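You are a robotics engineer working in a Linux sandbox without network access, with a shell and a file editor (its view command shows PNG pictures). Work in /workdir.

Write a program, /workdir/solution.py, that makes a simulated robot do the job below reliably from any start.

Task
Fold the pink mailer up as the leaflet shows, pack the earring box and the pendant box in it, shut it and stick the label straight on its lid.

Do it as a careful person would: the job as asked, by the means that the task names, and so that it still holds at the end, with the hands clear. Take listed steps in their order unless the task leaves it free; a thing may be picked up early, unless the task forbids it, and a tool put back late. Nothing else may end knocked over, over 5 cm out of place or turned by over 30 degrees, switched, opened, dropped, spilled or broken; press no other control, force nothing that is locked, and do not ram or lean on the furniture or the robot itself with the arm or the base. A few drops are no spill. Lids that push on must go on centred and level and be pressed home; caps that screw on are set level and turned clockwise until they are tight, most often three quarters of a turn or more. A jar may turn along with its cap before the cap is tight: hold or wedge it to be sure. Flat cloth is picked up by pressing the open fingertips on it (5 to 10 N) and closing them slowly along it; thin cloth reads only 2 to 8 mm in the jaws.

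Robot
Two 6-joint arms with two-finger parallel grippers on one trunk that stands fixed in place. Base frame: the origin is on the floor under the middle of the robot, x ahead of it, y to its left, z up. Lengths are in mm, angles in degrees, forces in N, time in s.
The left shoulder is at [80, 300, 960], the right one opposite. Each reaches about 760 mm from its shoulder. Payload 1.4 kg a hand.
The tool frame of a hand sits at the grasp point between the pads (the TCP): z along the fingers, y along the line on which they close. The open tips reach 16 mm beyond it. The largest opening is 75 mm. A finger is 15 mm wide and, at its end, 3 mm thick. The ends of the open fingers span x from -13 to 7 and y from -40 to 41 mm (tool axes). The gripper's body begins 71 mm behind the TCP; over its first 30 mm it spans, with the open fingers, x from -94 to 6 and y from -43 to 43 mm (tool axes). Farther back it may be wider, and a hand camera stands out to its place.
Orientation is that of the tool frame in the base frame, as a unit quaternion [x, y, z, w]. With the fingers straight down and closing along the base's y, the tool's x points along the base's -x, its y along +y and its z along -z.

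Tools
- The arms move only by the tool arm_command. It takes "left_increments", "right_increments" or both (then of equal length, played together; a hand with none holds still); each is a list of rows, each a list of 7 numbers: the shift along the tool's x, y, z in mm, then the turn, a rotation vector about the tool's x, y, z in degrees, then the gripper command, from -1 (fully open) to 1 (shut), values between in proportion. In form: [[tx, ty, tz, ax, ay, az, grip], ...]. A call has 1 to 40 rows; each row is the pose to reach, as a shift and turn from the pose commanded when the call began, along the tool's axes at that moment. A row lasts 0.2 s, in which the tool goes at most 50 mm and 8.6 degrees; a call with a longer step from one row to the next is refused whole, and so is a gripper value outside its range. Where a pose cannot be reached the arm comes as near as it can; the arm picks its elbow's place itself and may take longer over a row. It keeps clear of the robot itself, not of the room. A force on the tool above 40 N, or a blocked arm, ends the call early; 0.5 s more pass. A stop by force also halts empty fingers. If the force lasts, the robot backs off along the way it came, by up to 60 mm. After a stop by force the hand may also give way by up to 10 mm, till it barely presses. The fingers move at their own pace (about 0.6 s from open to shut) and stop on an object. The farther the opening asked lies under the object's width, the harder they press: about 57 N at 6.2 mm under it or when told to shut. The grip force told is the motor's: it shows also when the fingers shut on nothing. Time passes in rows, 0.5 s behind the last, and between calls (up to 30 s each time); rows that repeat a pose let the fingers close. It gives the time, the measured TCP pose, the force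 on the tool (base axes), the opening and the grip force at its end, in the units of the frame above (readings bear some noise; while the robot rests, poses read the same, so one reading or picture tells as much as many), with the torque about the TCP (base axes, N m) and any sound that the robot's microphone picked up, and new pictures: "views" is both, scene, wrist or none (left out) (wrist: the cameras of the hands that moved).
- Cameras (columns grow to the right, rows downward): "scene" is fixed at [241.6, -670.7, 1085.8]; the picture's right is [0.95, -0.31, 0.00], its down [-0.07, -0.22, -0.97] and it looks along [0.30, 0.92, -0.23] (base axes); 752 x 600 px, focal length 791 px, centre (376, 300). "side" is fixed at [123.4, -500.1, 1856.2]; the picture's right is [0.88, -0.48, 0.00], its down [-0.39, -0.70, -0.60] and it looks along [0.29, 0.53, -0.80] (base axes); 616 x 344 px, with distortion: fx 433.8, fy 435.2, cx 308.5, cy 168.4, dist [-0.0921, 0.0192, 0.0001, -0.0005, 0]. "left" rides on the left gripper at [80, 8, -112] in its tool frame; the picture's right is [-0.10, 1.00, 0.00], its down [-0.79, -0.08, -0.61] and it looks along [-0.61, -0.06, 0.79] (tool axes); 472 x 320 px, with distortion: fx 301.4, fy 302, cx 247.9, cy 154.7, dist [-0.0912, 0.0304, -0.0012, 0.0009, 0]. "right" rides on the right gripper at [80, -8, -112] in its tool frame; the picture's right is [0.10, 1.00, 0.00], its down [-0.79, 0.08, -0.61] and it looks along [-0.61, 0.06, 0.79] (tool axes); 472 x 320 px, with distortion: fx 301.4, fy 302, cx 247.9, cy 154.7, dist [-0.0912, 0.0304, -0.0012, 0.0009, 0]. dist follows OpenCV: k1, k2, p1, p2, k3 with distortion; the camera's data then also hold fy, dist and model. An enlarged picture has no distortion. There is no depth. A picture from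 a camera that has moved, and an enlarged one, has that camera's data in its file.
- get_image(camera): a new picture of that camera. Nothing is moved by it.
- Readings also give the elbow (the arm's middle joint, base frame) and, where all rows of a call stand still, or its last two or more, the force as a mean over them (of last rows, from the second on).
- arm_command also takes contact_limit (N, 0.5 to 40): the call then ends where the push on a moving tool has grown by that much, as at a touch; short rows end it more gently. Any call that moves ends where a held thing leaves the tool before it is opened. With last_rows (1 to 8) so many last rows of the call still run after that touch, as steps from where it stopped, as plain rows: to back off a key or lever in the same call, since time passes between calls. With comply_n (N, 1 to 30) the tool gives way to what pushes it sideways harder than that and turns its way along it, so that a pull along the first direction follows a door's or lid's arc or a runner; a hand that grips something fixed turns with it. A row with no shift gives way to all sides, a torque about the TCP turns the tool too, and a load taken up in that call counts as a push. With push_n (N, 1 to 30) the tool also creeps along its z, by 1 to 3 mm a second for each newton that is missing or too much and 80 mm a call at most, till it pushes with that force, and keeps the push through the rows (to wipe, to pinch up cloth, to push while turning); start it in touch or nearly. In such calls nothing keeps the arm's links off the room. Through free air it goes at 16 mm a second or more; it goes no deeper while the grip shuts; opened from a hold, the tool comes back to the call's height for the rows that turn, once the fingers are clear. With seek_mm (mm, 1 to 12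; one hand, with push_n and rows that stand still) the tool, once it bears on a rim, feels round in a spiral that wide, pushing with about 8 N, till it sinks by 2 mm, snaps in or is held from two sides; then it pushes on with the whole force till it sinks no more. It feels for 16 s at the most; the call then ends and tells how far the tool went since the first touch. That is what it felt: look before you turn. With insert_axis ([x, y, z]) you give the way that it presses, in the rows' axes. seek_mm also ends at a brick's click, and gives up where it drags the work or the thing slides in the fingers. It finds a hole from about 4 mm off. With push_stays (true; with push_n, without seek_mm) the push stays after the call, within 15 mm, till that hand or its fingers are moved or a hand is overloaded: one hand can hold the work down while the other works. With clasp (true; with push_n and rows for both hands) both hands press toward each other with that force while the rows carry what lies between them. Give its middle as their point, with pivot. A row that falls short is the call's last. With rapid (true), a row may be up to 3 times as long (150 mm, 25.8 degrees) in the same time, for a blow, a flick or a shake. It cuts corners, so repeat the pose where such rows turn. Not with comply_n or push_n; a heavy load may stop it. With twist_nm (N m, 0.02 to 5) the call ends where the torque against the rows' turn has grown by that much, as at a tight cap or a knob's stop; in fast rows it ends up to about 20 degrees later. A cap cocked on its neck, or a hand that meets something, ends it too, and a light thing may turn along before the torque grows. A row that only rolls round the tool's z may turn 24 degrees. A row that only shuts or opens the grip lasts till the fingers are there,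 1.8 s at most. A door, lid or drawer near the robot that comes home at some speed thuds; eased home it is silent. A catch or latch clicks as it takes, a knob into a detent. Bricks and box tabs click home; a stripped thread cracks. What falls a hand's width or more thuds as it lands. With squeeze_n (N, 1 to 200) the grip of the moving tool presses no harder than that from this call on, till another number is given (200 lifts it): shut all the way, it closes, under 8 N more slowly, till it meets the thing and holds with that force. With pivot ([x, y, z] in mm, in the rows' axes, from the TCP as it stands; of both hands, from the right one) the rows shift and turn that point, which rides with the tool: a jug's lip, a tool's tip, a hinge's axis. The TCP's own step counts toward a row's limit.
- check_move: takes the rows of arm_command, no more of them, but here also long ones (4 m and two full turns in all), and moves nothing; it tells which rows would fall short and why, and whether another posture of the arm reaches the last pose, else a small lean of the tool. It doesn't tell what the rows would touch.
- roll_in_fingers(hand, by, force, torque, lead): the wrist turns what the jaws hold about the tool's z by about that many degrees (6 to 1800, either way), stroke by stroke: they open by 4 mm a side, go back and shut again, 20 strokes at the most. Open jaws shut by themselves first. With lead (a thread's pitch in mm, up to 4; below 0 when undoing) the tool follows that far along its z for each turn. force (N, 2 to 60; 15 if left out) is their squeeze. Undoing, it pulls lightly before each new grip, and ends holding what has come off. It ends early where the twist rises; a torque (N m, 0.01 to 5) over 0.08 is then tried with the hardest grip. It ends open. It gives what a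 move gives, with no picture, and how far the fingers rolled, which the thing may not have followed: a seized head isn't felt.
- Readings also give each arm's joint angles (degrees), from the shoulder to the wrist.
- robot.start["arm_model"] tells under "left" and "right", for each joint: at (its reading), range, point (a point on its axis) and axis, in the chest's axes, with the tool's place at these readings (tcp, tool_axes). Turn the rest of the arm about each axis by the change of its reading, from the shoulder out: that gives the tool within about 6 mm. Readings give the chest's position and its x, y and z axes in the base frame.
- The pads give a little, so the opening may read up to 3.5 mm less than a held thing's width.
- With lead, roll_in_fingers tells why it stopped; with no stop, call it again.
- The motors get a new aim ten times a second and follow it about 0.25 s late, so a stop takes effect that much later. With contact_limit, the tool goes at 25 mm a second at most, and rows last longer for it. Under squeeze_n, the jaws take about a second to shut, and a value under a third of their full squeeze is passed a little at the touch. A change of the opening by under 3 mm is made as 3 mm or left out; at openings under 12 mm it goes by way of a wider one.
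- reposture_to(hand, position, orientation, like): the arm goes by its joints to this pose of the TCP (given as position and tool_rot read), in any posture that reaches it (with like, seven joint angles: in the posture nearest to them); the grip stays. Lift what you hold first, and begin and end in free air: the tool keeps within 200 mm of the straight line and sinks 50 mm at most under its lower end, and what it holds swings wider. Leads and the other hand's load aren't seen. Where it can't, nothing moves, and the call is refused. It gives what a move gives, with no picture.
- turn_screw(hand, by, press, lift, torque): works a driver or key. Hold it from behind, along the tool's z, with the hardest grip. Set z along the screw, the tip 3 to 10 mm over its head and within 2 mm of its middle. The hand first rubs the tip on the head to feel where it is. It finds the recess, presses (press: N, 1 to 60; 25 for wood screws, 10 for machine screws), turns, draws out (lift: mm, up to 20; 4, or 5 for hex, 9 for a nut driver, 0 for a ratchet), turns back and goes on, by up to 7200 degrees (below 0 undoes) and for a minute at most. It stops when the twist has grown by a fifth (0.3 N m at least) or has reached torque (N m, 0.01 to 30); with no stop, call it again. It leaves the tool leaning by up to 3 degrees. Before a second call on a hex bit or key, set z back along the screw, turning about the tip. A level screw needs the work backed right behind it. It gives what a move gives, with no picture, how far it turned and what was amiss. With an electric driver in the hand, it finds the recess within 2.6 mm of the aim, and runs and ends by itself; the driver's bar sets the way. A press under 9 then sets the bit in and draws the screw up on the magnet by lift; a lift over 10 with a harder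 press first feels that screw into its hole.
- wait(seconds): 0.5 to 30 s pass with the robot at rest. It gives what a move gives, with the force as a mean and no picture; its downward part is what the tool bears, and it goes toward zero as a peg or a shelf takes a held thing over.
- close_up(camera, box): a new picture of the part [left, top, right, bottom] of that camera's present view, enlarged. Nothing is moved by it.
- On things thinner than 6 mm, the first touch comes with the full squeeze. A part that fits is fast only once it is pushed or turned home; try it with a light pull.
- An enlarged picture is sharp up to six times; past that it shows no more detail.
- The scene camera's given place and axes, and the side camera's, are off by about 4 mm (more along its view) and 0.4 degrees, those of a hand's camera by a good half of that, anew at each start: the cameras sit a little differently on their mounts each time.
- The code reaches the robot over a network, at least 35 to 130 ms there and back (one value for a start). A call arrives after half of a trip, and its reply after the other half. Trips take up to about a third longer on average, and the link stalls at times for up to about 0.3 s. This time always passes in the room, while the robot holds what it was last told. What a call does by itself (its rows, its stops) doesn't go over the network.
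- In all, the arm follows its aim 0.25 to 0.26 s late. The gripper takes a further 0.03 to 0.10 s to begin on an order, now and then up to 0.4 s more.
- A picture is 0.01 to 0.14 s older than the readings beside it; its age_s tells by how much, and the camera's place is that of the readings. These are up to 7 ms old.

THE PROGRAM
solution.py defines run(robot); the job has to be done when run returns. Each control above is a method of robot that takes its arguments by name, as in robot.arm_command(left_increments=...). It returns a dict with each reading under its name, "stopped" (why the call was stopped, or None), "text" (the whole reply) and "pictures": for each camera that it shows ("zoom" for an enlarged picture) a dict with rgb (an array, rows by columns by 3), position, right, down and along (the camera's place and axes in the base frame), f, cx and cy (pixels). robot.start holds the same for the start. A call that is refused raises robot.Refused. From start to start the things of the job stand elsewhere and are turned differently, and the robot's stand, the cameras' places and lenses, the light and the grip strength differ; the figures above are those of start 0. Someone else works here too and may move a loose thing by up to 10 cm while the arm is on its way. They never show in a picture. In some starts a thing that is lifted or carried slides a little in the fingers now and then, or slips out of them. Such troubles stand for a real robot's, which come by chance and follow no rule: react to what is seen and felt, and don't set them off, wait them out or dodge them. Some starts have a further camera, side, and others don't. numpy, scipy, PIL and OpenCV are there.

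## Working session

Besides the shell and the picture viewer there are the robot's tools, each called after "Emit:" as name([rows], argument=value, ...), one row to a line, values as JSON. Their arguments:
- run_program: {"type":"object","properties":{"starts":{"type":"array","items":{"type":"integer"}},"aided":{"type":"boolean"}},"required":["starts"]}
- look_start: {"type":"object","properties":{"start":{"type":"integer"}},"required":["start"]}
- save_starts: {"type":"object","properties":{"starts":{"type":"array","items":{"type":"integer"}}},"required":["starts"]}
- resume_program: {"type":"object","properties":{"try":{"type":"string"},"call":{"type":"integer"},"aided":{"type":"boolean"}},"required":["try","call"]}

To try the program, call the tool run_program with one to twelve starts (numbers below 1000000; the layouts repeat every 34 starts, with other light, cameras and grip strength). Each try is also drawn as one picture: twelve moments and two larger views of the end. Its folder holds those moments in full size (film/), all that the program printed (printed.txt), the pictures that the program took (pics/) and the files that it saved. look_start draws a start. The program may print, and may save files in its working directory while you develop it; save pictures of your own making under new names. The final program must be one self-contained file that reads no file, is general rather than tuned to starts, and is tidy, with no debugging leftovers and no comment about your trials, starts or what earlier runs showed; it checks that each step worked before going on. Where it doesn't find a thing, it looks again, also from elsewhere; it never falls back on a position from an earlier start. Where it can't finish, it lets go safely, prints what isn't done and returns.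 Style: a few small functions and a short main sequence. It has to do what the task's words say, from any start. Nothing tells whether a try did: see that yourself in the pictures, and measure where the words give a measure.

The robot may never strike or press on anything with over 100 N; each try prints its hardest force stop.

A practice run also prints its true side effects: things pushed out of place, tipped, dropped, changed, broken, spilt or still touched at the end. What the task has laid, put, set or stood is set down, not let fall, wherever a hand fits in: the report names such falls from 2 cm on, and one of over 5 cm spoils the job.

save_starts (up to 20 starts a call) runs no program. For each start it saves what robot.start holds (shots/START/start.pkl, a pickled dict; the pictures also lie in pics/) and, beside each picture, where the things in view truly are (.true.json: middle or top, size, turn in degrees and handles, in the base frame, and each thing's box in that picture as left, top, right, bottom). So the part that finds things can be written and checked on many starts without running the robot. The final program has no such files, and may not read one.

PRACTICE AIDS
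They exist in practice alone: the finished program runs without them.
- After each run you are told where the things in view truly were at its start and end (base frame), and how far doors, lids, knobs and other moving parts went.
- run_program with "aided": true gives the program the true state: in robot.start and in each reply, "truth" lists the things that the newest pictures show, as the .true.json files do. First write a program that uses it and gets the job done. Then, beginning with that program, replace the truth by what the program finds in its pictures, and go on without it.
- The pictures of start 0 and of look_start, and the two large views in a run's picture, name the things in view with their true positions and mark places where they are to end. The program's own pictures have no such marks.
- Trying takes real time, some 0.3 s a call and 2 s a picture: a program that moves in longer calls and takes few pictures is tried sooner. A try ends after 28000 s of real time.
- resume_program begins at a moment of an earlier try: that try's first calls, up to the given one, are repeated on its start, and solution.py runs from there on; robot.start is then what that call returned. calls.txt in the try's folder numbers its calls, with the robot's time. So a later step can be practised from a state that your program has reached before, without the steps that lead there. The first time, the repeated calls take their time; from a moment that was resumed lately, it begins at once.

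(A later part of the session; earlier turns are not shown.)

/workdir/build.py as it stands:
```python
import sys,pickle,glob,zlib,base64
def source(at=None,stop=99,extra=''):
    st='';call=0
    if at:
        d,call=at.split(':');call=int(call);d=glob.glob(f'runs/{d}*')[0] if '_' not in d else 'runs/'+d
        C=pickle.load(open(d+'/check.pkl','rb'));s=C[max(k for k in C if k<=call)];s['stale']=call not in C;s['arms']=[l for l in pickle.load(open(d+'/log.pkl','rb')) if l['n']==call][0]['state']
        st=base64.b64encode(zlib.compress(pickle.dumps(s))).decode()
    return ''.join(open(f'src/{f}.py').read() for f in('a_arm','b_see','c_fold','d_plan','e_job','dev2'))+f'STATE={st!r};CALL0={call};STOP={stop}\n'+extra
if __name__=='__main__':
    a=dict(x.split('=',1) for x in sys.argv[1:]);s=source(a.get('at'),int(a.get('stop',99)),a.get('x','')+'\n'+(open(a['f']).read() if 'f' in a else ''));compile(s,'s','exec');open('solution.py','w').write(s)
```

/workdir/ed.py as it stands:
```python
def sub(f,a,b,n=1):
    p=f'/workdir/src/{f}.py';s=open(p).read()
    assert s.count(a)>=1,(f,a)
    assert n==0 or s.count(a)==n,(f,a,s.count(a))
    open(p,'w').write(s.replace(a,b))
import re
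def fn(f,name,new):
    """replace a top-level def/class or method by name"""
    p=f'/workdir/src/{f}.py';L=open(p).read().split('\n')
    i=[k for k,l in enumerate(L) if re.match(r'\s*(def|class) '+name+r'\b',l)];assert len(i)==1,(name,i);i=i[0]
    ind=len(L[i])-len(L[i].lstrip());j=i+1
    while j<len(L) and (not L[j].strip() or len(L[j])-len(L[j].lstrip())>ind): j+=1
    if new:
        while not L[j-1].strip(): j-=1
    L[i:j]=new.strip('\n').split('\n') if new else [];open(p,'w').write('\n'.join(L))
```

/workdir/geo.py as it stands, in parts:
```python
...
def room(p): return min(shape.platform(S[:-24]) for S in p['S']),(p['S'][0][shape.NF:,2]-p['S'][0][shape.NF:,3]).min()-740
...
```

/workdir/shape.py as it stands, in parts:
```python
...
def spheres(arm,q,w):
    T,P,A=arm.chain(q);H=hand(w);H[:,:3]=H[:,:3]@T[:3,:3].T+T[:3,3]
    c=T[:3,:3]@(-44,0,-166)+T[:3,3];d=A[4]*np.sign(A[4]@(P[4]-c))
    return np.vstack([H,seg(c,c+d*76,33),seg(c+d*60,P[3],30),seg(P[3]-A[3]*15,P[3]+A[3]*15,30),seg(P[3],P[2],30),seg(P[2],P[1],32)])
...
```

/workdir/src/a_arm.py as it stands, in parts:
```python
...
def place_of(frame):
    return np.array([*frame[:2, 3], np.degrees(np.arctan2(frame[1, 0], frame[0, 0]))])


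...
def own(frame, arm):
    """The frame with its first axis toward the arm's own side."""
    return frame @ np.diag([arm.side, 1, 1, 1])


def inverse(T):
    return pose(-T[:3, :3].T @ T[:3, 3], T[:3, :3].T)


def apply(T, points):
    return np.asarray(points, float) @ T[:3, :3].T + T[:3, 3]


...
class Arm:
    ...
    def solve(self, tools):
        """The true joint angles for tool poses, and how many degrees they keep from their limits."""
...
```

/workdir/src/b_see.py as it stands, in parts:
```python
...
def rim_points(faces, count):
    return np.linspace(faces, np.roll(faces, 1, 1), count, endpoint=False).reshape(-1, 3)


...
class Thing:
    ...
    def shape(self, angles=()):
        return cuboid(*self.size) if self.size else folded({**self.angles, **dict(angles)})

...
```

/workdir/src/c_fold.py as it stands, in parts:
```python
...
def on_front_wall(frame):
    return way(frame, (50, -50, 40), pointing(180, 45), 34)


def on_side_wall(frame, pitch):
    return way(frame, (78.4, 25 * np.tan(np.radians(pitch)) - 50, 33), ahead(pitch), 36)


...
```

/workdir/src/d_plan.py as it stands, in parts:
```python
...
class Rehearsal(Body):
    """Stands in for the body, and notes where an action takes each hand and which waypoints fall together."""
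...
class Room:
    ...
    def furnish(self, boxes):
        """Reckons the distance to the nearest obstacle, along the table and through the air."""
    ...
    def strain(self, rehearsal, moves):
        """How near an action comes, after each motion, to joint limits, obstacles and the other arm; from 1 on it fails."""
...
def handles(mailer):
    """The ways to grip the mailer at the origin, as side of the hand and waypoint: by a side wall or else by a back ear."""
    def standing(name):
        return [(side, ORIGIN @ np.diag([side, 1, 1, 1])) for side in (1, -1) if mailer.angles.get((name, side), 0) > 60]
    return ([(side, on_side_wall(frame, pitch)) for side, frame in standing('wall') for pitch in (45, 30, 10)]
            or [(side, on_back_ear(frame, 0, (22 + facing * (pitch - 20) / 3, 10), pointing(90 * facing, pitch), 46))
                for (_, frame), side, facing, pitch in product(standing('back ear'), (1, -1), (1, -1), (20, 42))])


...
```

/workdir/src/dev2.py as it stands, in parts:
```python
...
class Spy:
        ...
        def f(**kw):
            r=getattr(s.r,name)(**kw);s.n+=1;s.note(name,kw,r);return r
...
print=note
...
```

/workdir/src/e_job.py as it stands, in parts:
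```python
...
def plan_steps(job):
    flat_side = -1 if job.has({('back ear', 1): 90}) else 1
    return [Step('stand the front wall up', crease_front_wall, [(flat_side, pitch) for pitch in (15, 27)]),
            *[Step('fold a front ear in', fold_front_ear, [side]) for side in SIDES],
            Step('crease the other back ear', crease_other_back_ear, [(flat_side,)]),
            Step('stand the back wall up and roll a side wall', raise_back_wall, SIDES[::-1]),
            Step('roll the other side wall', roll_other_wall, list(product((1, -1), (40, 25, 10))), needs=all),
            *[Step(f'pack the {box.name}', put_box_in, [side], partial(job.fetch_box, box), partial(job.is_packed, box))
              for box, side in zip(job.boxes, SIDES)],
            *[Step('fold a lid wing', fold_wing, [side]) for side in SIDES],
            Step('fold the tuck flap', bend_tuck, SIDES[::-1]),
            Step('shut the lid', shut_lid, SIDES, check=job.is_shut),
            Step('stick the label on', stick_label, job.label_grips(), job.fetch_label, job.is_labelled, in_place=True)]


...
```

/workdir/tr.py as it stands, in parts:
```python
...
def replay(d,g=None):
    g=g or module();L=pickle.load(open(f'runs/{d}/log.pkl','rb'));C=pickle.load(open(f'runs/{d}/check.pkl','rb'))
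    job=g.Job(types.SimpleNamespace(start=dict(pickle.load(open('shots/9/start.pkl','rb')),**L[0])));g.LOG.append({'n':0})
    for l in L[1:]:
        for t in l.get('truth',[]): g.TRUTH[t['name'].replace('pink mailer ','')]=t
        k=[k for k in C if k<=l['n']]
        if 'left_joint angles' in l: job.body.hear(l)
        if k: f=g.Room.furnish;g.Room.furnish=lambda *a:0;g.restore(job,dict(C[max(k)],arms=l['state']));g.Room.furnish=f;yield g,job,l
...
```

```bash
cd /workdir && cat shape.py; cat > t1.py <<'EOF'
import tr,shape,numpy as np
for g,job,l in tr.replay('100_start45'):
    if l['n']==216: break
m=job.mailer;print(g.place_of(m.frame),m.angles);job.room.furnish(job.boxes)
P=g.rim_points(m.faces,20);P=np.vstack([P]+[f.mean(0)+(g.rim_points(f[None],10)-f.mean(0))*s for f in m.faces for s in(.3,.6,.8)]);P=P[P[:,2]>750]
a=job.body.left
for pitch in (40,33,30,25,20,15,10):
    w=g.on_side_wall(g.own(m.frame,a),pitch);q,mar=a.solve(w.tool);S=shape.spheres(a,q,36);B=S[shape.NF:]
    d=np.linalg.norm(B[:,None,:3]-P,axis=-1)-B[:,3:];i,j=np.unravel_index(d.argmin(),d.shape)
    g.WHY.clear();s=job.room.strain(g.Rehearsal(job.body,g.take,-1,w),g.UNMOVED)
    print(pitch,round(d.min()),g.apply(g.inverse(w.tool),B[i,:3]).round(),B[i,3],g.apply(g.inverse(m.frame),P[j]).round(),s.round(2),g.WHY)
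w=g.on_front_wall(g.own(m.frame,a));g.WHY.clear();print(job.room.strain(g.Rehearsal(job.body,g.take,-1,w),g.UNMOVED),g.WHY)
EOF
python t1.py
```

```text
import numpy as np,cv2
from scipy.spatial import cKDTree
def seg(a,b,r,step=12):
    n=int(np.linalg.norm(np.subtract(a,b))/step)+2
    return np.c_[np.linspace(a,b,n),np.full(n,r)]
def hand(w):
    S=[]
    for s in(1,-1):
        for z,x0,t in((14,-5,3),(5,-13,5),(-11,-29,7),(-28,-45,13),(-42,-65,19),(-56,-96,24)):
            S.append(seg((6.5-t/2,s*(w/2+t/2),z),(x0+t/2,s*(w/2+t/2),z),t/2,8))
    global NF;NF=sum(map(len,S))
    for y in(-31,-10,10,31): S.append(seg((-6,y,-77),(-86,y,-77),12))
    S+=[seg((-44,0,-100),(-44,0,-175),30),seg((0,0,-124),(85,0,-124),7),[[90,0,-122,14]]]
    return np.vstack(S)
def spheres(arm,q,w):
    T,P,A=arm.chain(q);H=hand(w);H[:,:3]=H[:,:3]@T[:3,:3].T+T[:3,3]
    c=T[:3,:3]@(-44,0,-166)+T[:3,3];d=A[4]*np.sign(A[4]@(P[4]-c))
    return np.vstack([H,seg(c,c+d*76,33),seg(c+d*60,P[3],30),seg(P[3]-A[3]*15,P[3]+A[3]*15,30),seg(P[3],P[2],30),seg(P[2],P[1],32)])
def gap(a,b):
    D=np.linalg.norm(a[:,None,:3]-b[:,:3],axis=2)-a[:,None,3]-b[:,3];return D.min()
def platform(a):
    d=np.c_[a[:,0]-162,a[:,2]-860];return (np.linalg.norm(np.maximum(d,0),axis=1)+np.minimum(d.max(1),0)-a[:,3]).min()
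if __name__=='__main__':
    from lg import *;from rect import proj
    L=load('019');l=[l for l in L if 'zoom' in l.get('pictures',{})][1];ims=[]
    for p,r in((L[0]['pictures']['side'],L[0]),(dict(L[0]['pictures']['scene'],rgb=cv2.imread(sorted(glob.glob('runs/019*/film/*'))[11])[...,::-1]),L[-2])):
        im=p['rgb'][...,::-1].copy();print(im.shape)
        for h,o in(('right',[0.62,0.19,-0.3,0.36,1.87,-2.42]),('left',[1.22,-1.65,2.79,-3.69,1.26,-0.47])):
            a=G['Arm'](h,L[0]);a.read(r);S=spheres(a,a.joints+o,a.width)
            for s,u in zip(S[::2],proj(p,S[::2,:3])):
                z=(s[:3]-p['position'])@p['along']
                if z>50 and abs(u).max()<3000: cv2.circle(im,tuple(u.astype(int)),int(s[3]*p['f']/z),(0,255,0) if h=='right' else (0,0,255))
        ims.append(cv2.resize(im,(600,im.shape[0]*600//im.shape[1])))
    cv2.imwrite('v/a.jpg',np.vstack(ims))
[343.29  28.83 -88.6 ] {('back ear', -1): 90, 'front': 92, ('front ear', 1): 90, ('front ear', -1): 90, ('back ear', 1): 90, 'back': 88, ('wall', -1): 90}
40 49 [ -6.  10. -77.] 12.0 [-81. -52.  59.] [5.73] [('l', array([28.99]), array([-19.5]))]
33 51 [-86. -10. -77.] 12.0 [-69.  57. 159.] [4.14] [('l', array([33.47]), array([-14.5]))]
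30 47 [-86. -10. -77.] 12.0 [-69.  57. 159.] [4.14] [('l', array([35.51]), array([-14.5]))]
25 38 [-86. -10. -77.] 12.0 [-69.  57. 159.] [2.82] [('l', array([39.05]), array([-9.5]))]
20 30 [-86.  10. -77.] 12.0 [-88.  56. 149.] [0.93] [('l', array([42.76]), array([0.5]))]
15 17 [-102.  -49. -166.] 33.0 [-30.  58. 213.] [0.] [('l', array([46.61]), array([14.58]))]
10 1 [-103.  -48. -166.] 33.0 [-30.  58. 213.] [0.] [('l', array([45.69]), array([25.5]))]
[0.] [('l', array([28.96]), array([79.5]))]
```

```bash
cd /workdir && python - <<'EOF'
from ed import *
sub('d_plan','''    return ([(side, on_side_wall(frame, pitch)) for side, frame in standing('wall') for pitch in (45, 30, 10)]''',
'''    return ([(side, grip) for side, frame in standing('wall') for grip in (on_side_wall(frame, 45), on_side_wall(frame, 30), on_front_wall(frame))]''')
sub('d_plan','by a side wall or else by a back ear.','by a locked wall or else by a back ear.')
sub('e_job','(40, 25, 10)','(40, 28, 16)')
EOF
python build.py x="TRIES=4"
(python dry2.py 100_start40 100_start58 > v/d1.txt 2>&1 &  python dry2.py 100_start45 100_start56 > v/d2.txt 2>&1; wait); cat v/d1.txt v/d2.txt | cut -c1-150 | grep -v "^0 "
```

```text
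1 room here 34.31 best 0.00 of 1000  
1 slide left [ 310.  -16. -110.] [385.  59. -65.]  
3 room here 12.34 best 0.00 of 1000  
3 slide right [385.  59. -65.] [355. -16. -90.]  
3 roll the other side wall 0.11 [1, 16]  
3 room here 0.64 best 0.00 of 1000  
3 slide right [355. -16. -90.] [370. -16. -75.]  
3 DONE  
100_start40 edge 195.0 45s
TIGHT l:clear_table/put_aside/set_box_down obst 2
TIGHT r:raise_back_wall table 9
TIGHT r:fetch_label/peel_label obst -8
1 room here 58.51 best 0.00 of 1000  
1 slide left [483. -44.  42.] [423. -29. -18.]  
1 room here 28.39 best 0.00 of 1000  
1 slide right [423. -29. -18.] [ 378.    1. -113.]  
3 room here 12.00 best 0.00 of 1000  
3 slide left [ 378.    1. -113.] [393.   1. -98.]  
3 room here 22.98 best 0.00 of 1000  
3 slide left [393.   1. -98.] [378. -29. -83.]  
3 DONE  
100_start58 edge 190.0 46s
TIGHT l:clear_table/put_aside/pick/pick_box obst 4
TIGHT r:raise_back_wall table 8
TIGHT l:raise_back_wall/roll_side_wall armsCmd 11
TIGHT r:fetch_label/peel_label obst -8
1 room here 27.56 best 0.00 of 1000  
1 slide left [ 322.  168. -108.] [397.  93. -53.]  
2 room here 2.88 best 0.00 of 1000  
2 slide right [397.  93. -53.] [352.  78. -88.]  
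3 DONE  
100_start45 edge 195.0 41s
TIGHT r:make_room/slide/pinch card 6
TIGHT r:make_room/slide/let_go card 6
TIGHT r:raise_back_wall table 9
TIGHT r:fetch_label/peel_label obst -8
2 room here 0.62 best 0.00 of 1000  
2 slide left [ 458.   36. -114.] [398.   6. -89.]  
3 DONE  
100_start56 edge 340.0 39s
TIGHT l:make_room/slide/pinch card 6
TIGHT l:make_room/slide/let_go card 6
TIGHT r:raise_back_wall table 8
TIGHT r:fetch_label/peel_label obst -8
```

Emit:
run_program(starts=[38,40,45,47,34,36,41,43,46,49,50,51], aided=true)

```text
start 38: the program ran to its end; ended at 1027 s after 396 calls; force stops 0; side effects: none; picture: runs/101_start38/film.png
truly, at the start (base frame, mm): pink mailer middle [448.0, 54.0, 741.0], turned -114.0 degrees; earring box middle [450.0, 297.0, 749.0], turned -178.0 degrees; pink mailer inside top [452.0, 52.0, 742.0], turned -114.0 degrees; pendant box middle [632.0, 194.0, 749.0], turned -37.0 degrees; label middle [626.0, -235.0, 802.0], turned -111.0 degrees; pink mailer left front ear middle [419.0, 178.0, 741.0], turned to -0.0 degrees (shut 90.0, open 0.0); pink mailer front wall middle [376.0, 87.0, 741.0], turned to 0.0 degrees (shut 90.0, open 0.0); pink mailer right inner wall middle [377.0, -103.0, 741.0], turned to -0.0 degrees (shut 90.0, open 0.0); pink mailer right wall top middle [390.0, -75.0, 741.0], turned to -0.0 degrees (shut 90.0, open 0.0); pink mailer right front ear middle [335.0, -5.0, 741.0], turned to -0.0 degrees (shut 90.0, open 0.0); pink mailer right outer wall middle [403.0, -46.0, 741.0], turned to -0.0 degrees (shut 90.0, open 0.0); pink mailer left outer wall middle [494.0, 154.0, 741.0], turned to -0.0 degrees (shut 90.0, open 0.0); pink mailer left wall top middle [507.0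, 183.0, 741.0], turned to -0.0 degrees (shut 90.0, open 0.0); pink mailer left inner wall middle [519.0, 210.0, 741.0], turned to -0.0 degrees (shut 90.0, open 0.0); pink mailer right back ear middle [478.0, -70.0, 741.0], turned to 0.0 degrees (shut 90.0, open 0.0); daisy clay bead middle [485.0, 370.0, 748.0], turned -90.0 degrees
truly, at the end (base frame, mm): pink mailer middle [432.0, 10.0, 741.0], turned -106.0 degrees; earring box middle [441.0, 45.0, 751.0], turned 75.0 degrees; pendant box middle [428.0, -21.0, 751.0], turned -105.0 degrees; label middle [435.0, -18.0, 799.0], turned -107.0 degrees; pink mailer right wall top middle [411.0, -66.0, 799.0], turned to 88.7 degrees (shut 90.0, open 0.0); pink mailer left wall top middle [454.0, 86.0, 799.0], turned to 89.8 degrees (shut 90.0, open 0.0); pink mailer left front ear middle [426.0, 93.0, 769.0], turned to 89.4 degrees (shut 90.0, open 0.0); pink mailer right outer wall middle [411.0, -68.0, 770.0], turned to 89.5 degrees (shut 90.0, open 0.0); pink mailer right front ear middle [383.0, -58.0, 769.0], turned to 89.4 degrees (shut 90.0, open 0.0); pink mailer right inner wall middle [412.0, -63.0, 771.0], turned to 90.6 degrees (shut 90.0, open 0.0); pink mailer right lid wing middle [413.0, -60.0, 775.0], turned to 90.7 degrees (shut 90.0, open 0.0); pink mailer left outer wall middle [454.0, 88.0, 770.0], turned to 89.5 degrees (shut 90.0, open 0.0); pink mailer left lid wing middle [452.0, 80.0, 775.0], turned to 89.0 degrees (shut 90.0, open 0.0); pink mailer left inner wall middle [453.0, 83.0, 771.0], turned to 89.4 degrees (shut 90.0, open 0.0); daisy clay bead middle [485.0, 370.0, 748.0], turned -90.0 degrees; pink mailer left back ear middle [481.0, 78.0, 768.0], turned to 89.5 degrees (shut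 90.0, open 0.0)
truly, parts that move: pink mailer left front ear turns from 90 (shut) to 0 (open) degrees: -0 at the start, -77.9 to 172.1 on the way, 89.4 at the end; pink mailer front wall turns from 90 (shut) to 0 (open) degrees: 0 at the start, 0 to 163.7 on the way, 89.3 at the end; pink mailer right inner wall turns from 90 (shut) to 0 (open) degrees: -0 at the start, -0 to 105.4 on the way, 90.6 at the end; pink mailer right wall top turns from 90 (shut) to 0 (open) degrees: -0 at the start, -0 to 102.3 on the way, 88.7 at the end; pink mailer right front ear turns from 90 (shut) to 0 (open) degrees: -0 at the start, -77.9 to 172.1 on the way, 89.4 at the end; pink mailer right outer wall turns from 90 (shut) to 0 (open) degrees: -0 at the start, -1.6 to 90.4 on the way, 89.5 at the end; pink mailer left outer wall turns from 90 (shut) to 0 (open) degrees: -0 at the start, -0 to 89.9 on the way, 89.5 at the end; pink mailer left wall top turns from 90 (shut) to 0 (open) degrees: -0 at the start, -0 to 100.5 on the way, 89.8 at the end
396 DONE

start 40: the program ran to its end; ended at 1035 s after 401 calls; force stops 0; side effects: none; picture: runs/101_start40/film.png
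truly, at the start (base frame, mm): pink mailer middle [308.0, -19.0, 741.0], turned -110.0 degrees; earring box middle [438.0, 205.0, 749.0], turned -85.0 degrees; pink mailer inside top [311.0, -20.0, 742.0], turned -110.0 degrees; pendant box middle [540.0, 191.0, 749.0], turned 14.0 degrees; label middle [444.0, -318.0, 802.0], turned -65.0 degrees; pink mailer right outer wall middle [269.0, -122.0, 741.0], turned to -0.0 degrees (shut 90.0, open 0.0); pink mailer right back ear middle [346.0, -140.0, 741.0], turned to 0.0 degrees (shut 90.0, open 0.0); pink mailer left inner wall middle [368.0, 142.0, 741.0], turned to -0.0 degrees (shut 90.0, open 0.0); pink mailer right wall top middle [258.0, -151.0, 741.0], turned to -0.0 degrees (shut 90.0, open 0.0); pink mailer left wall top middle [357.0, 114.0, 741.0], turned to -0.0 degrees (shut 90.0, open 0.0); pink mailer right inner wall middle [247.0, -180.0, 741.0], turned to -0.0 degrees (shut 90.0, open 0.0); pink mailer back wall middle [383.0, -47.0, 741.0], turned to -0.0 degrees (shut 90.0, open 0.0); pink mailer left outer wall middle [346.0, 84.0, 741.0], turned to -0.0 degrees (shut 90.0, open 0.0); pink mailer right front ear middle [199.0, -86.0, 741.0], turned to -0.0 degrees (shut 90.0, open 0.0); pink mailer left front ear middle [269.0, 103.0, 741.0], turned to -0.0 degrees (shut 90.0, open 0.0); pink mailer right lid wing middle [425.0, -163.0, 741.0], turned to 0.0 degrees (shut 90.0, open 0.0)
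truly, at the end (base frame, mm): pink mailer middle [396.0, -55.0, 741.0], turned -77.0 degrees; earring box middle [388.0, -19.0, 751.0], turned -167.0 degrees; pink mailer inside top [399.0, -54.0, 742.0], turned -77.0 degrees; pendant box middle [403.0, -86.0, 751.0], turned 99.0 degrees; label middle [402.0, -79.0, 798.0], turned -77.0 degrees; label stand middle [446.0, -317.0, 771.0], turned -64.0 degrees; daisy clay bead middle [335.0, 320.0, 748.0], turned -90.0 degrees; pink mailer left wall top middle [377.0, 22.0, 799.0], turned to 87.9 degrees (shut 90.0, open 0.0); pink mailer right wall top middle [414.0, -131.0, 799.0], turned to 88.3 degrees (shut 90.0, open 0.0); pink mailer left outer wall middle [377.0, 24.0, 770.0], turned to 89.5 degrees (shut 90.0, open 0.0); pink mailer right front ear middle [385.0, -138.0, 769.0], turned to 89.4 degrees (shut 90.0, open 0.0); pink mailer left front ear middle [349.0, 15.0, 769.0], turned to 89.4 degrees (shut 90.0, open 0.0); pink mailer left inner wall middle [378.0, 19.0, 771.0], turned to 91.4 degrees (shut 90.0, open 0.0); pink mailer left lid wing middle [379.0, 16.0, 775.0], turned to 90.9 degrees (shut 90.0, open 0.0); white clay bead middle [405.0, 320.0, 745.0], turned -90.0 degrees; pink mailer left back ear middle [405.0, 28.0, 768.0], turned to 89.5 degrees (shut 90.0, open 0.0)
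truly, parts that move: pink mailer right outer wall turns from 90 (shut) to 0 (open) degrees: -0 at the start, -0.2 to 89.7 on the way, 89.5 at the end; pink mailer right back ear turns from 90 (shut) to 0 (open) degrees: 0 at the start, 0 to 172 on the way, 89.5 at the end; pink mailer left inner wall turns from 90 (shut) to 0 (open) degrees: -0 at the start, -0 to 104.1 on the way, 91.4 at the end; pink mailer right wall top turns from 90 (shut) to 0 (open) degrees: -0 at the start, -0 to 100.6 on the way, 88.3 at the end; pink mailer left wall top turns from 90 (shut) to 0 (open) degrees: -0 at the start, -0 to 100.7 on the way, 87.9 at the end; pink mailer right inner wall turns from 90 (shut) to 0 (open) degrees: -0 at the start, -0 to 103.2 on the way, 91 at the end; pink mailer back wall turns from 90 (shut) to 0 (open) degrees: -0 at the start, -0.9 to 92.1 on the way, 91 at the end; pink mailer left outer wall turns from 90 (shut) to 0 (open) degrees: -0 at the start, -0.4 to 90.4 on the way, 89.5 at the end
401 DONE

start 45: the program ran to its end; ended at 856 s after 349 calls; force stops 0; side effects: none; picture: runs/101_start45/film.png
truly, at the start (base frame, mm): pink mailer middle [320.0, 170.0, 741.0], turned -108.0 degrees; earring box middle [328.0, 339.0, 751.0], turned 101.0 degrees; pink mailer inside top [324.0, 169.0, 742.0], turned -108.0 degrees; pendant box middle [524.0, 206.0, 751.0], turned 105.0 degrees; label middle [464.0, -223.0, 802.0], turned -109.0 degrees; pink mailer right inner wall middle [268.0, 6.0, 741.0], turned to -0.0 degrees (shut 90.0, open 0.0); pink mailer right wall top middle [277.0, 36.0, 741.0], turned to -0.0 degrees (shut 90.0, open 0.0); pink mailer right outer wall middle [287.0, 65.0, 741.0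], turned to -0.0 degrees (shut 90.0, open 0.0); pink mailer right back ear middle [364.0, 51.0, 741.0], turned to 0.0 degrees (shut 90.0, open 0.0); pink mailer right front ear middle [215.0, 98.0, 741.0], turned to -0.0 degrees (shut 90.0, open 0.0); pink mailer right lid wing middle [444.0, 32.0, 741.0], turned to 0.0 degrees (shut 90.0, open 0.0); pink mailer left front ear middle [276.0, 290.0, 741.0], turned to -0.0 degrees (shut 90.0, open 0.0); pink mailer left outer wall middle [353.0, 275.0, 741.0], turned to -0.0 degrees (shut 90.0, open 0.0); pink mailer back wall middle [396.0, 146.0, 741.0], turned to -0.0 degrees (shut 90.0, open 0.0); pink mailer left wall top middle [363.0, 305.0, 741.0], turned to -0.0 degrees (shut 90.0, open 0.0); pink mailer front wall middle [244.0, 194.0, 741.0], turned to 0.0 degrees (shut 90.0, open 0.0)
truly, at the end (base frame, mm): pink mailer middle [336.0, 87.0, 771.0], turned -91.0 degrees; earring box middle [262.0, 456.0, 749.0], turned 58.0 degrees; pink mailer inside top [340.0, 87.0, 769.0], turned -91.0 degrees; pendant box middle [523.0, 345.0, 749.0], turned 108.0 degrees; label middle [464.0, -223.0, 802.0], turned -109.0 degrees; pink mailer front wall middle [311.0, 88.0, 824.0], turned to 89.4 degrees (shut 90.0, open 0.0); pink mailer left front ear middle [329.0, 166.0, 810.0], turned to 89.2 degrees (shut 90.0, open 0.0); pink mailer left outer wall middle [337.0, 197.0, 771.0], turned to 0.4 degrees (shut 90.0, open 0.0); pink mailer right wall top middle [362.0, -30.0, 810.0], turned to 34.0 degrees (shut 90.0, open 0.0); pink mailer right front ear middle [327.0, 9.0, 810.0], turned to 90.0 degrees (shut 90.0, open 0.0); pink mailer left wall top middle [338.0, 229.0, 771.0], turned to 0.3 degrees (shut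 90.0, open 0.0); pink mailer right inner wall middle [369.0, -4.0, 820.0], turned to 74.0 degrees (shut 90.0, open 0.0); pink mailer left inner wall middle [339.0, 259.0, 771.0], turned to 0.2 degrees (shut 90.0, open 0.0); pink mailer right outer wall middle [348.0, -12.0, 789.0], turned to 51.5 degrees (shut 90.0, open 0.0); pink mailer left back ear middle [406.0, 164.0, 763.0], turned to 92.9 degrees (shut 90.0, open 0.0); pink mailer back wall middle [406.0, 86.0, 741.0], turned to 35.6 degrees (shut 90.0, open 0.0)
truly, parts that move: pink mailer right inner wall turns from 90 (shut) to 0 (open) degrees: -0 at the start, -0.1 to 124.8 on the way, 74 at the end; pink mailer right wall top turns from 90 (shut) to 0 (open) degrees: -0 at the start, -0.3 to 61.5 on the way, 34 at the end; pink mailer right outer wall turns from 90 (shut) to 0 (open) degrees: -0 at the start, -3.1 to 90.4 on the way, 51.5 at the end; pink mailer right back ear turns from 90 (shut) to 0 (open) degrees: 0 at the start, 0 to 172 on the way, 87.6 at the end; pink mailer right front ear turns from 90 (shut) to 0 (open) degrees: -0 at the start, -75.9 to 172.1 on the way, 90 at the end; pink mailer right lid wing turns from 90 (shut) to 0 (open) degrees: 0 at the start, 0 to 0.8 on the way, 0.8 at the end; pink mailer left front ear turns from 90 (shut) to 0 (open) degrees: -0 at the start, -75.9 to 172.1 on the way, 89.2 at the end; pink mailer left outer wall turns from 90 (shut) to 0 (open) degrees: -0 at the start, -0.1 to 6.5 on the way, 0.4 at the end
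349 GAVE UP stand the back wall up and roll a side wall

start 47: the program ran to its end; ended at 916 s after 361 calls; force stops 0; side effects: none; picture: runs/101_start47/film.png
truly, at the start (base frame, mm): pink mailer middle [394.0, -25.0, 741.0], turned -111.0 degrees; earring box middle [460.0, 312.0, 749.0], turned 126.0 degrees; pink mailer inside top [397.0, -27.0, 742.0], turned -111.0 degrees; pendant box middle [605.0, 249.0, 749.0], turned -171.0 degrees; label middle [367.0, -281.0, 802.0], turned -91.0 degrees; pink mailer right front ear middle [284.0, -91.0, 741.0], turned to -0.0 degrees (shut 90.0, open 0.0); pink mailer right outer wall middle [354.0, -128.0, 741.0], turned to -0.0 degrees (shut 90.0, open 0.0); pink mailer right wall top middle [343.0, -157.0, 741.0], turned to -0.0 degrees (shut 90.0, open 0.0); pink mailer front wall middle [319.0, 3.0, 741.0], turned to 0.0 degrees (shut 90.0, open 0.0); pink mailer right inner wall middle [332.0, -186.0, 741.0], turned to -0.0 degrees (shut 90.0, open 0.0); daisy clay bead middle [385.0, 370.0, 748.0], turned -90.0 degrees; pink mailer right back ear middle [431.0, -147.0, 741.0], turned to 0.0 degrees (shut 90.0, open 0.0); white clay bead middle [455.0, 370.0, 745.0], turned -90.0 degrees; pink mailer left inner wall middle [456.0, 135.0, 741.0], turned to -0.0 degrees (shut 90.0, open 0.0); pink mailer back wall middle [468.0, -54.0, 741.0], turned to -0.0 degrees (shut 90.0, open 0.0); pink mailer left wall top middle [445.0, 107.0, 741.0], turned to -0.0 degrees (shut 90.0, open 0.0)
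truly, at the end (base frame, mm): pink mailer middle [403.0, 60.0, 741.0], turned -82.0 degrees; earring box middle [398.0, 97.0, 751.0], turned -174.0 degrees; pink mailer inside top [407.0, 60.0, 742.0], turned -82.0 degrees; pendant box middle [407.0, 31.0, 751.0], turned -87.0 degrees; label middle [407.0, 36.0, 798.0], turned -82.0 degrees; label stand middle [369.0, -281.0, 771.0], turned -91.0 degrees; daisy clay bead middle [385.0, 370.0, 748.0], turned -90.0 degrees; pink mailer left wall top middle [392.0, 138.0, 799.0], turned to 88.3 degrees (shut 90.0, open 0.0); brass spacer bead middle [385.0, 430.0, 744.0], turned -90.0 degrees; pink mailer right wall top middle [414.0, -18.0, 799.0], turned to 87.8 degrees (shut 90.0, open 0.0); white clay bead middle [455.0, 370.0, 745.0], turned -90.0 degrees; pink mailer right front ear middle [385.0, -22.0, 769.0], turned to 89.4 degrees (shut 90.0, open 0.0); pink mailer left front ear middle [364.0, 134.0, 769.0], turned to 89.4 degrees (shut 90.0, open 0.0); pink mailer left outer wall middle [392.0, 140.0, 770.0], turned to 89.5 degrees (shut 90.0, open 0.0); pink mailer left inner wall middle [393.0, 135.0, 771.0], turned to 91.0 degrees (shut 90.0, open 0.0); pink mailer left lid wing middle [393.0, 131.0, 775.0], turned to 91.3 degrees (shut 90.0, open 0.0)
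truly, parts that move: pink mailer right front ear turns from 90 (shut) to 0 (open) degrees: -0 at the start, -78.6 to 172.1 on the way, 89.4 at the end; pink mailer right outer wall turns from 90 (shut) to 0 (open) degrees: -0 at the start, -1.2 to 89.7 on the way, 89.5 at the end; pink mailer right wall top turns from 90 (shut) to 0 (open) degrees: -0 at the start, -0 to 100.4 on the way, 87.8 at the end; pink mailer front wall turns from 90 (shut) to 0 (open) degrees: 0 at the start, 0 to 164.2 on the way, 89.4 at the end; pink mailer right inner wall turns from 90 (shut) to 0 (open) degrees: -0 at the start, -0 to 105.8 on the way, 91.5 at the end; pink mailer right back ear turns from 90 (shut) to 0 (open) degrees: 0 at the start, -2.4 to 172 on the way, 89.5 at the end; pink mailer left inner wall turns from 90 (shut) to 0 (open) degrees: -0 at the start, -0 to 104.3 on the way, 91 at the end; pink mailer back wall turns from 90 (shut) to 0 (open) degrees: -0 at the start, -1 to 91.7 on the way, 90.9 at the end
361 DONE

start 34: the program ran to its end; ended at 916 s after 358 calls; force stops 0; side effects: none; picture: runs/101_start34/film.png
truly, at the start (base frame, mm): pink mailer middle [469.0, 100.0, 741.0], turned -128.0 degrees; earring box middle [446.0, 298.0, 749.0], turned 168.0 degrees; pink mailer inside top [473.0, 98.0, 742.0], turned -128.0 degrees; pendant box middle [551.0, 358.0, 749.0], turned -48.0 degrees; label middle [582.0, -185.0, 802.0], turned -103.0 degrees; pink mailer right inner wall middle [363.0, -35.0, 741.0], turned to -0.0 degrees (shut 90.0, open 0.0); pink mailer right wall top middle [382.0, -11.0, 741.0], turned to -0.0 degrees (shut 90.0, open 0.0); pink mailer front wall middle [407.0, 150.0, 741.0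], turned to 0.0 degrees (shut 90.0, open 0.0); pink mailer right front ear middle [346.0, 70.0, 741.0], turned to -0.0 degrees (shut 90.0, open 0.0); pink mailer right outer wall middle [401.0, 14.0, 741.0], turned to -0.0 degrees (shut 90.0, open 0.0); pink mailer left front ear middle [470.0, 228.0, 741.0], turned to -0.0 degrees (shut 90.0, open 0.0); pink mailer right back ear middle [468.0, -27.0, 741.0], turned to 0.0 degrees (shut 90.0, open 0.0); pink mailer left outer wall middle [538.0, 187.0, 741.0], turned to -0.0 degrees (shut 90.0, open 0.0); pink mailer left wall top middle [557.0, 211.0, 741.0], turned to -0.0 degrees (shut 90.0, open 0.0); pink mailer left inner wall middle [576.0, 235.0, 741.0], turned to -0.0 degrees (shut 90.0, open 0.0); pink mailer right lid wing middle [537.0, -73.0, 741.0], turned to 0.0 degrees (shut 90.0, open 0.0)
truly, at the end (base frame, mm): pink mailer middle [420.0, 7.0, 741.0], turned -81.0 degrees; earring box middle [415.0, 44.0, 751.0], turned 98.0 degrees; pink mailer inside top [424.0, 8.0, 742.0], turned -81.0 degrees; pendant box middle [425.0, -21.0, 751.0], turned -84.0 degrees; label middle [432.0, -17.0, 799.0], turned -82.0 degrees; pink mailer left wall top middle [408.0, 85.0, 799.0], turned to 88.4 degrees (shut 90.0, open 0.0); pink mailer right wall top middle [433.0, -70.0, 799.0], turned to 87.8 degrees (shut 90.0, open 0.0); pink mailer left front ear middle [380.0, 80.0, 769.0], turned to 89.4 degrees (shut 90.0, open 0.0); pink mailer left outer wall middle [408.0, 87.0, 770.0], turned to 89.5 degrees (shut 90.0, open 0.0); pink mailer right front ear middle [404.0, -75.0, 769.0], turned to 89.4 degrees (shut 90.0, open 0.0); pink mailer left inner wall middle [409.0, 82.0, 771.0], turned to 90.9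 degrees (shut 90.0, open 0.0); pink mailer left lid wing middle [409.0, 79.0, 775.0], turned to 90.6 degrees (shut 90.0, open 0.0); black clay slug middle [485.0, -320.0, 747.0], turned -90.0 degrees; pink mailer left back ear middle [436.0, 89.0, 768.0], turned to 89.5 degrees (shut 90.0, open 0.0); pink mailer right outer wall middle [433.0, -73.0, 770.0], turned to 89.5 degrees (shut 90.0, open 0.0); pink mailer right lid wing middle [432.0, -65.0, 775.0], turned to 89.0 degrees (shut 90.0, open 0.0)
truly, parts that move: pink mailer right inner wall turns from 90 (shut) to 0 (open) degrees: -0 at the start, -0 to 105.3 on the way, 91.5 at the end; pink mailer right wall top turns from 90 (shut) to 0 (open) degrees: -0 at the start, -0 to 100.5 on the way, 87.8 at the end; pink mailer front wall turns from 90 (shut) to 0 (open) degrees: 0 at the start, 0 to 164 on the way, 89.3 at the end; pink mailer right front ear turns from 90 (shut) to 0 (open) degrees: -0 at the start, -78.7 to 172.1 on the way, 89.4 at the end; pink mailer right outer wall turns from 90 (shut) to 0 (open) degrees: -0 at the start, -0 to 89.7 on the way, 89.5 at the end; pink mailer left front ear turns from 90 (shut) to 0 (open) degrees: -0 at the start, -78.7 to 172.1 on the way, 89.4 at the end; pink mailer right back ear turns from 90 (shut) to 0 (open) degrees: 0 at the start, -0.5 to 172 on the way, 89.5 at the end; pink mailer left outer wall turns from 90 (shut) to 0 (open) degrees: -0 at the start, -0 to 90.4 on the way, 89.5 at the end
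358 DONE

start 36: the program ran to its end; ended at 983 s after 387 calls; force stops 0; side effects: none; picture: runs/101_start36/film.png
truly, at the start (base frame, mm): pink mailer middle [392.0, -14.0, 741.0], turned -72.0 degrees; earring box middle [458.0, 164.0, 749.0], turned -29.0 degrees; pink mailer inside top [395.0, -13.0, 742.0], turned -72.0 degrees; pendant box middle [578.0, 147.0, 751.0], turned -121.0 degrees; label middle [527.0, -309.0, 802.0], turned -105.0 degrees; brass spacer bead middle [375.0, 490.0, 744.0], turned -90.0 degrees; pink mailer right front ear middle [349.0, -134.0, 741.0], turned to -0.0 degrees (shut 90.0, open 0.0); pink mailer right wall top middle [436.0, -148.0, 741.0], turned to -0.0 degrees (shut 90.0, open 0.0); pink mailer right inner wall middle [446.0, -177.0, 741.0], turned to -0.0 degrees (shut 90.0, open 0.0); pink mailer right outer wall middle [426.0, -118.0, 741.0], turned to -0.0 degrees (shut 90.0, open 0.0); ink refill middle [485.0, 570.0, 777.0], turned -90.0 degrees; pen finial middle [375.0, 400.0, 747.0], turned -90.0 degrees; pen parts block middle [485.0, 570.0, 757.0], turned -90.0 degrees; pink mailer front wall middle [316.0, -39.0, 741.0], turned to 0.0 degrees (shut 90.0, open 0.0); marble pen holder middle [485.0, 430.0, 761.0], turned -90.0 degrees; pen barrel middle [530.0, 570.0, 783.0], turned -90.0 degrees
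truly, at the end (base frame, mm): pink mailer middle [381.0, 5.0, 741.0], turned -95.0 degrees; earring box middle [386.0, 44.0, 751.0], turned 85.0 degrees; pink mailer inside top [385.0, 4.0, 742.0], turned -95.0 degrees; pendant box middle [376.0, -24.0, 751.0], turned -98.0 degrees; label middle [387.0, -18.0, 799.0], turned -95.0 degrees; daisy clay bead middle [385.0, 270.0, 748.0], turned -90.0 degrees; brass spacer bead middle [385.0, 330.0, 744.0], turned -90.0 degrees; pink mailer right wall top middle [374.0, -74.0, 799.0], turned to 88.8 degrees (shut 90.0, open 0.0); pink mailer left wall top middle [388.0, 83.0, 799.0], turned to 88.7 degrees (shut 90.0, open 0.0); pink mailer left front ear middle [359.0, 86.0, 769.0], turned to 89.4 degrees (shut 90.0, open 0.0); pink mailer right front ear middle [345.0, -71.0, 769.0], turned to 89.4 degrees (shut 90.0, open 0.0); white clay bead middle [455.0, 270.0, 745.0], turned -90.0 degrees; pink mailer right outer wall middle [374.0, -76.0, 770.0], turned to 89.5 degrees (shut 90.0, open 0.0); pink mailer right inner wall middle [374.0, -71.0, 771.0], turned to 90.5 degrees (shut 90.0, open 0.0); pink mailer right lid wing middle [374.0, -67.0, 775.0], turned to 90.6 degrees (shut 90.0, open 0.0); pink mailer left outer wall middle [388.0, 86.0, 770.0], turned to 89.5 degrees (shut 90.0, open 0.0)
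truly, parts that move: pink mailer right front ear turns from 90 (shut) to 0 (open) degrees: -0 at the start, -77.5 to 172.1 on the way, 89.4 at the end; pink mailer right wall top turns from 90 (shut) to 0 (open) degrees: -0 at the start, -0 to 100.4 on the way, 88.8 at the end; pink mailer right inner wall turns from 90 (shut) to 0 (open) degrees: -0 at the start, -0 to 103.7 on the way, 90.5 at the end; pink mailer right outer wall turns from 90 (shut) to 0 (open) degrees: -0 at the start, -0 to 89.7 on the way, 89.5 at the end; pink mailer front wall turns from 90 (shut) to 0 (open) degrees: 0 at the start, 0 to 163.6 on the way, 89.4 at the end; pink mailer left inner wall turns from 90 (shut) to 0 (open) degrees: -0 at the start, -0 to 102.7 on the way, 90.6 at the end; pink mailer left back ear turns from 90 (shut) to 0 (open) degrees: 0 at the start, -1 to 172 on the way, 89.5 at the end; pink mailer left wall top turns from 90 (shut) to 0 (open) degrees: -0 at the start, -0 to 100.2 on the way, 88.7 at the end
387 DONE

start 41: the program ran to its end; ended at 988 s after 390 calls; force stops 0; side effects: none; picture: runs/101_start41/film.png
truly, at the start (base frame, mm): pink mailer middle [464.0, -86.0, 741.0], turned 37.0 degrees; earring box middle [398.0, 223.0, 749.0], turned -177.0 degrees; pink mailer inside top [461.0, -83.0, 742.0], turned 37.0 degrees; pendant box middle [685.0, 240.0, 749.0], turned -10.0 degrees; label middle [545.0, -273.0, 802.0], turned -64.0 degrees; pink mailer tuck flap middle [321.0, 100.0, 741.0], turned to -0.0 degrees (shut 90.0, open 0.0); pink mailer left wall top middle [352.0, -172.0, 741.0], turned to -0.0 degrees (shut 90.0, open 0.0); pink mailer left outer wall middle [376.0, -153.0, 741.0],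 turned to -0.0 degrees (shut 90.0, open 0.0); pink mailer left inner wall middle [327.0, -190.0, 741.0], turned to -0.0 degrees (shut 90.0, open 0.0); pink mailer lid middle [367.0, 40.0, 741.0], turned to -0.0 degrees (shut 90.0, open 0.0); pink mailer left front ear middle [431.0, -209.0, 741.0], turned to -0.0 degrees (shut 90.0, open 0.0); pink mailer left back ear middle [336.0, -85.0, 741.0], turned to 0.0 degrees (shut 90.0, open 0.0); pink mailer left lid wing middle [292.0, -16.0, 741.0], turned to 0.0 degrees (shut 90.0, open 0.0); pink mailer right lid wing middle [441.0, 98.0, 741.0], turned to 0.0 degrees (shut 90.0, open 0.0); pink mailer back wall middle [415.0, -22.0, 741.0], turned to -0.0 degrees (shut 90.0, open 0.0); pink mailer front wall middle [512.0, -149.0, 741.0], turned to 0.0 degrees (shut 90.0, open 0.0)
truly, at the end (base frame, mm): pink mailer middle [439.0, 0.0, 741.0], turned -74.0 degrees; earring box middle [429.0, 35.0, 751.0], turned 105.0 degrees; pendant box middle [448.0, -28.0, 751.0], turned -75.0 degrees; label middle [448.0, -22.0, 798.0], turned -74.0 degrees; pink mailer left wall top middle [417.0, 75.0, 799.0], turned to 89.2 degrees (shut 90.0, open 0.0); daisy clay bead middle [435.0, 370.0, 748.0], turned -90.0 degrees; pink mailer left outer wall middle [417.0, 78.0, 770.0], turned to 89.5 degrees (shut 90.0, open 0.0); pink mailer right front ear middle [432.0, -84.0, 769.0], turned to 89.4 degrees (shut 90.0, open 0.0); pink mailer right wall top middle [460.0, -76.0, 799.0], turned to 89.3 degrees (shut 90.0, open 0.0); pink mailer left front ear middle [390.0, 67.0, 769.0], turned to 89.4 degrees (shut 90.0, open 0.0); pink mailer left inner wall middle [418.0, 73.0, 771.0], turned to 90.1 degrees (shut 90.0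, open 0.0); pink mailer left lid wing middle [419.0, 69.0, 775.0], turned to 90.7 degrees (shut 90.0, open 0.0); pink mailer left back ear middle [445.0, 83.0, 768.0], turned to 89.5 degrees (shut 90.0, open 0.0); pink mailer right outer wall middle [461.0, -78.0, 770.0], turned to 89.5 degrees (shut 90.0, open 0.0); pink mailer right lid wing middle [459.0, -70.0, 775.0], turned to 89.0 degrees (shut 90.0, open 0.0); pink mailer right inner wall middle [460.0, -73.0, 771.0], turned to 90.0 degrees (shut 90.0, open 0.0)
truly, parts that move: pink mailer tuck flap turns from 90 (shut) to 0 (open) degrees: -0 at the start, -0.2 to 127.6 on the way, 88.1 at the end; pink mailer left wall top turns from 90 (shut) to 0 (open) degrees: -0 at the start, -0 to 101.7 on the way, 89.2 at the end; pink mailer left outer wall turns from 90 (shut) to 0 (open) degrees: -0 at the start, -2 to 90.4 on the way, 89.5 at the end; pink mailer left inner wall turns from 90 (shut) to 0 (open) degrees: -0 at the start, -0 to 103.7 on the way, 90.1 at the end; pink mailer lid turns from 90 (shut) to 0 (open) degrees: -0 at the start, -35.2 to 91.5 on the way, 91.5 at the end; pink mailer left front ear turns from 90 (shut) to 0 (open) degrees: -0 at the start, -78.7 to 172.1 on the way, 89.4 at the end; pink mailer left back ear turns from 90 (shut) to 0 (open) degrees: 0 at the start, -1.4 to 172 on the way, 89.5 at the end; pink mailer left lid wing turns from 90 (shut) to 0 (open) degrees: 0 at the start, 0 to 172.1 on the way, 90.7 at the end
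390 DONE

start 43: the program ran to its end; ended at 859 s after 336 calls; force stops 0; side effects: none; picture: runs/101_start43/film.png
truly, at the start (base frame, mm): pink mailer middle [398.0, 17.0, 741.0], turned -76.0 degrees; earring box middle [448.0, 272.0, 749.0], turned 8.0 degrees; pink mailer inside top [402.0, 18.0, 742.0], turned -76.0 degrees; pendant box middle [369.0, 354.0, 749.0], turned 118.0 degrees; label middle [578.0, -218.0, 802.0], turned -81.0 degrees; pink mailer front wall middle [321.0, -3.0, 741.0], turned to 0.0 degrees (shut 90.0, open 0.0); pink mailer right front ear middle [347.0, -100.0, 741.0], turned to -0.0 degrees (shut 90.0, open 0.0); pink mailer left inner wall middle [355.0, 183.0, 741.0], turned to -0.0 degrees (shut 90.0, open 0.0); pink mailer left wall top middle [363.0, 154.0, 741.0], turned to -0.0 degrees (shut 90.0, open 0.0); pink mailer left front ear middle [297.0, 95.0, 741.0], turned to -0.0 degrees (shut 90.0, open 0.0); pink mailer left outer wall middle [370.0, 123.0, 741.0], turned to -0.0 degrees (shut 90.0, open 0.0); pink mailer right outer wall middle [426.0, -90.0, 741.0], turned to -0.0 degrees (shut 90.0, open 0.0); pink mailer right wall top middle [433.0, -120.0, 741.0], turned to -0.0 degrees (shut 90.0, open 0.0); pink mailer left back ear middle [449.0, 134.0, 741.0], turned to 0.0 degrees (shut 90.0, open 0.0); pink mailer right inner wall middle [441.0, -149.0, 741.0], turned to -0.0 degrees (shut 90.0, open 0.0); daisy clay bead middle [435.0, 370.0, 748.0], turned -90.0 degrees
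truly, at the end (base frame, mm): pink mailer middle [414.0, 10.0, 741.0], turned -73.0 degrees; earring box middle [405.0, 45.0, 751.0], turned -76.0 degrees; pink mailer inside top [418.0, 11.0, 742.0], turned -73.0 degrees; pendant box middle [423.0, -17.0, 751.0], turned 105.0 degrees; label middle [429.0, -11.0, 799.0], turned -74.0 degrees; pink mailer left wall top middle [392.0, 85.0, 799.0], turned to 88.5 degrees (shut 90.0, open 0.0); pink mailer left outer wall middle [391.0, 87.0, 770.0], turned to 89.5 degrees (shut 90.0, open 0.0); pink mailer left front ear middle [364.0, 77.0, 769.0], turned to 89.4 degrees (shut 90.0, open 0.0); pink mailer left inner wall middle [392.0, 82.0, 771.0], turned to 90.8 degrees (shut 90.0, open 0.0); pink mailer left lid wing middle [393.0, 79.0, 775.0], turned to 90.4 degrees (shut 90.0, open 0.0); daisy clay bead middle [435.0, 370.0, 748.0], turned -90.0 degrees; pink mailer right front ear middle [408.0, -74.0, 769.0], turned to 89.4 degrees (shut 90.0, open 0.0); pink mailer right wall top middle [436.0, -66.0, 799.0], turned to 88.5 degrees (shut 90.0, open 0.0); pink mailer left back ear middle [419.0, 93.0, 768.0], turned to 89.5 degrees (shut 90.0, open 0.0); pink mailer right outer wall middle [437.0, -68.0, 770.0], turned to 89.5 degrees (shut 90.0, open 0.0); pink mailer right lid wing middle [435.0, -60.0, 775.0], turned to 89.0 degrees (shut 90.0, open 0.0)
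truly, parts that move: pink mailer front wall turns from 90 (shut) to 0 (open) degrees: 0 at the start, 0 to 165.3 on the way, 89.4 at the end; pink mailer right front ear turns from 90 (shut) to 0 (open) degrees: -0 at the start, -77.5 to 172.1 on the way, 89.4 at the end; pink mailer left inner wall turns from 90 (shut) to 0 (open) degrees: -0 at the start, -0 to 105.5 on the way, 90.8 at the end; pink mailer left wall top turns from 90 (shut) to 0 (open) degrees: -0 at the start, -0 to 101.5 on the way, 88.5 at the end; pink mailer left front ear turns from 90 (shut) to 0 (open) degrees: -0 at the start, -77.5 to 172.1 on the way, 89.4 at the end; pink mailer left outer wall turns from 90 (shut) to 0 (open) degrees: -0 at the start, -1.3 to 90.4 on the way, 89.5 at the end; pink mailer right outer wall turns from 90 (shut) to 0 (open) degrees: -0 at the start, -0 to 89.7 on the way, 89.5 at the end; pink mailer right wall top turns from 90 (shut) to 0 (open) degrees: -0 at the start, -0 to 100.5 on the way, 88.5 at the end
336 DONE

start 46: the program ran to its end; ended at 948 s after 362 calls; force stops 0; side effects: none; picture: runs/101_start46/film.png
truly, at the start (base frame, mm): pink mailer middle [510.0, -37.0, 741.0], turned 47.0 degrees; earring box middle [449.0, 308.0, 749.0], turned 57.0 degrees; pink mailer inside top [507.0, -34.0, 742.0], turned 47.0 degrees; pendant box middle [620.0, 282.0, 749.0], turned -176.0 degrees; label middle [596.0, -252.0, 802.0], turned -85.0 degrees; pink mailer tuck flap middle [338.0, 122.0, 741.0], turned to -0.0 degrees (shut 90.0, open 0.0); pink mailer left back ear middle [385.0, -58.0, 741.0], turned to 0.0 degrees (shut 90.0, open 0.0); pink mailer left inner wall middle [394.0, -163.0, 741.0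], turned to -0.0 degrees (shut 90.0, open 0.0); pink mailer lid middle [394.0, 71.0, 741.0], turned to -0.0 degrees (shut 90.0, open 0.0); pink mailer right lid wing middle [457.0, 141.0, 741.0], turned to 0.0 degrees (shut 90.0, open 0.0); pink mailer left wall top middle [415.0, -141.0, 741.0], turned to -0.0 degrees (shut 90.0, open 0.0); pink mailer left lid wing middle [329.0, 3.0, 741.0], turned to 0.0 degrees (shut 90.0, open 0.0); pink mailer left outer wall middle [436.0, -118.0, 741.0], turned to -0.0 degrees (shut 90.0, open 0.0); pink mailer back wall middle [452.0, 18.0, 741.0], turned to -0.0 degrees (shut 90.0, open 0.0); pink mailer right back ear middle [521.0, 90.0, 741.0], turned to 0.0 degrees (shut 90.0, open 0.0); pink mailer left front ear middle [500.0, -164.0, 741.0], turned to -0.0 degrees (shut 90.0, open 0.0)
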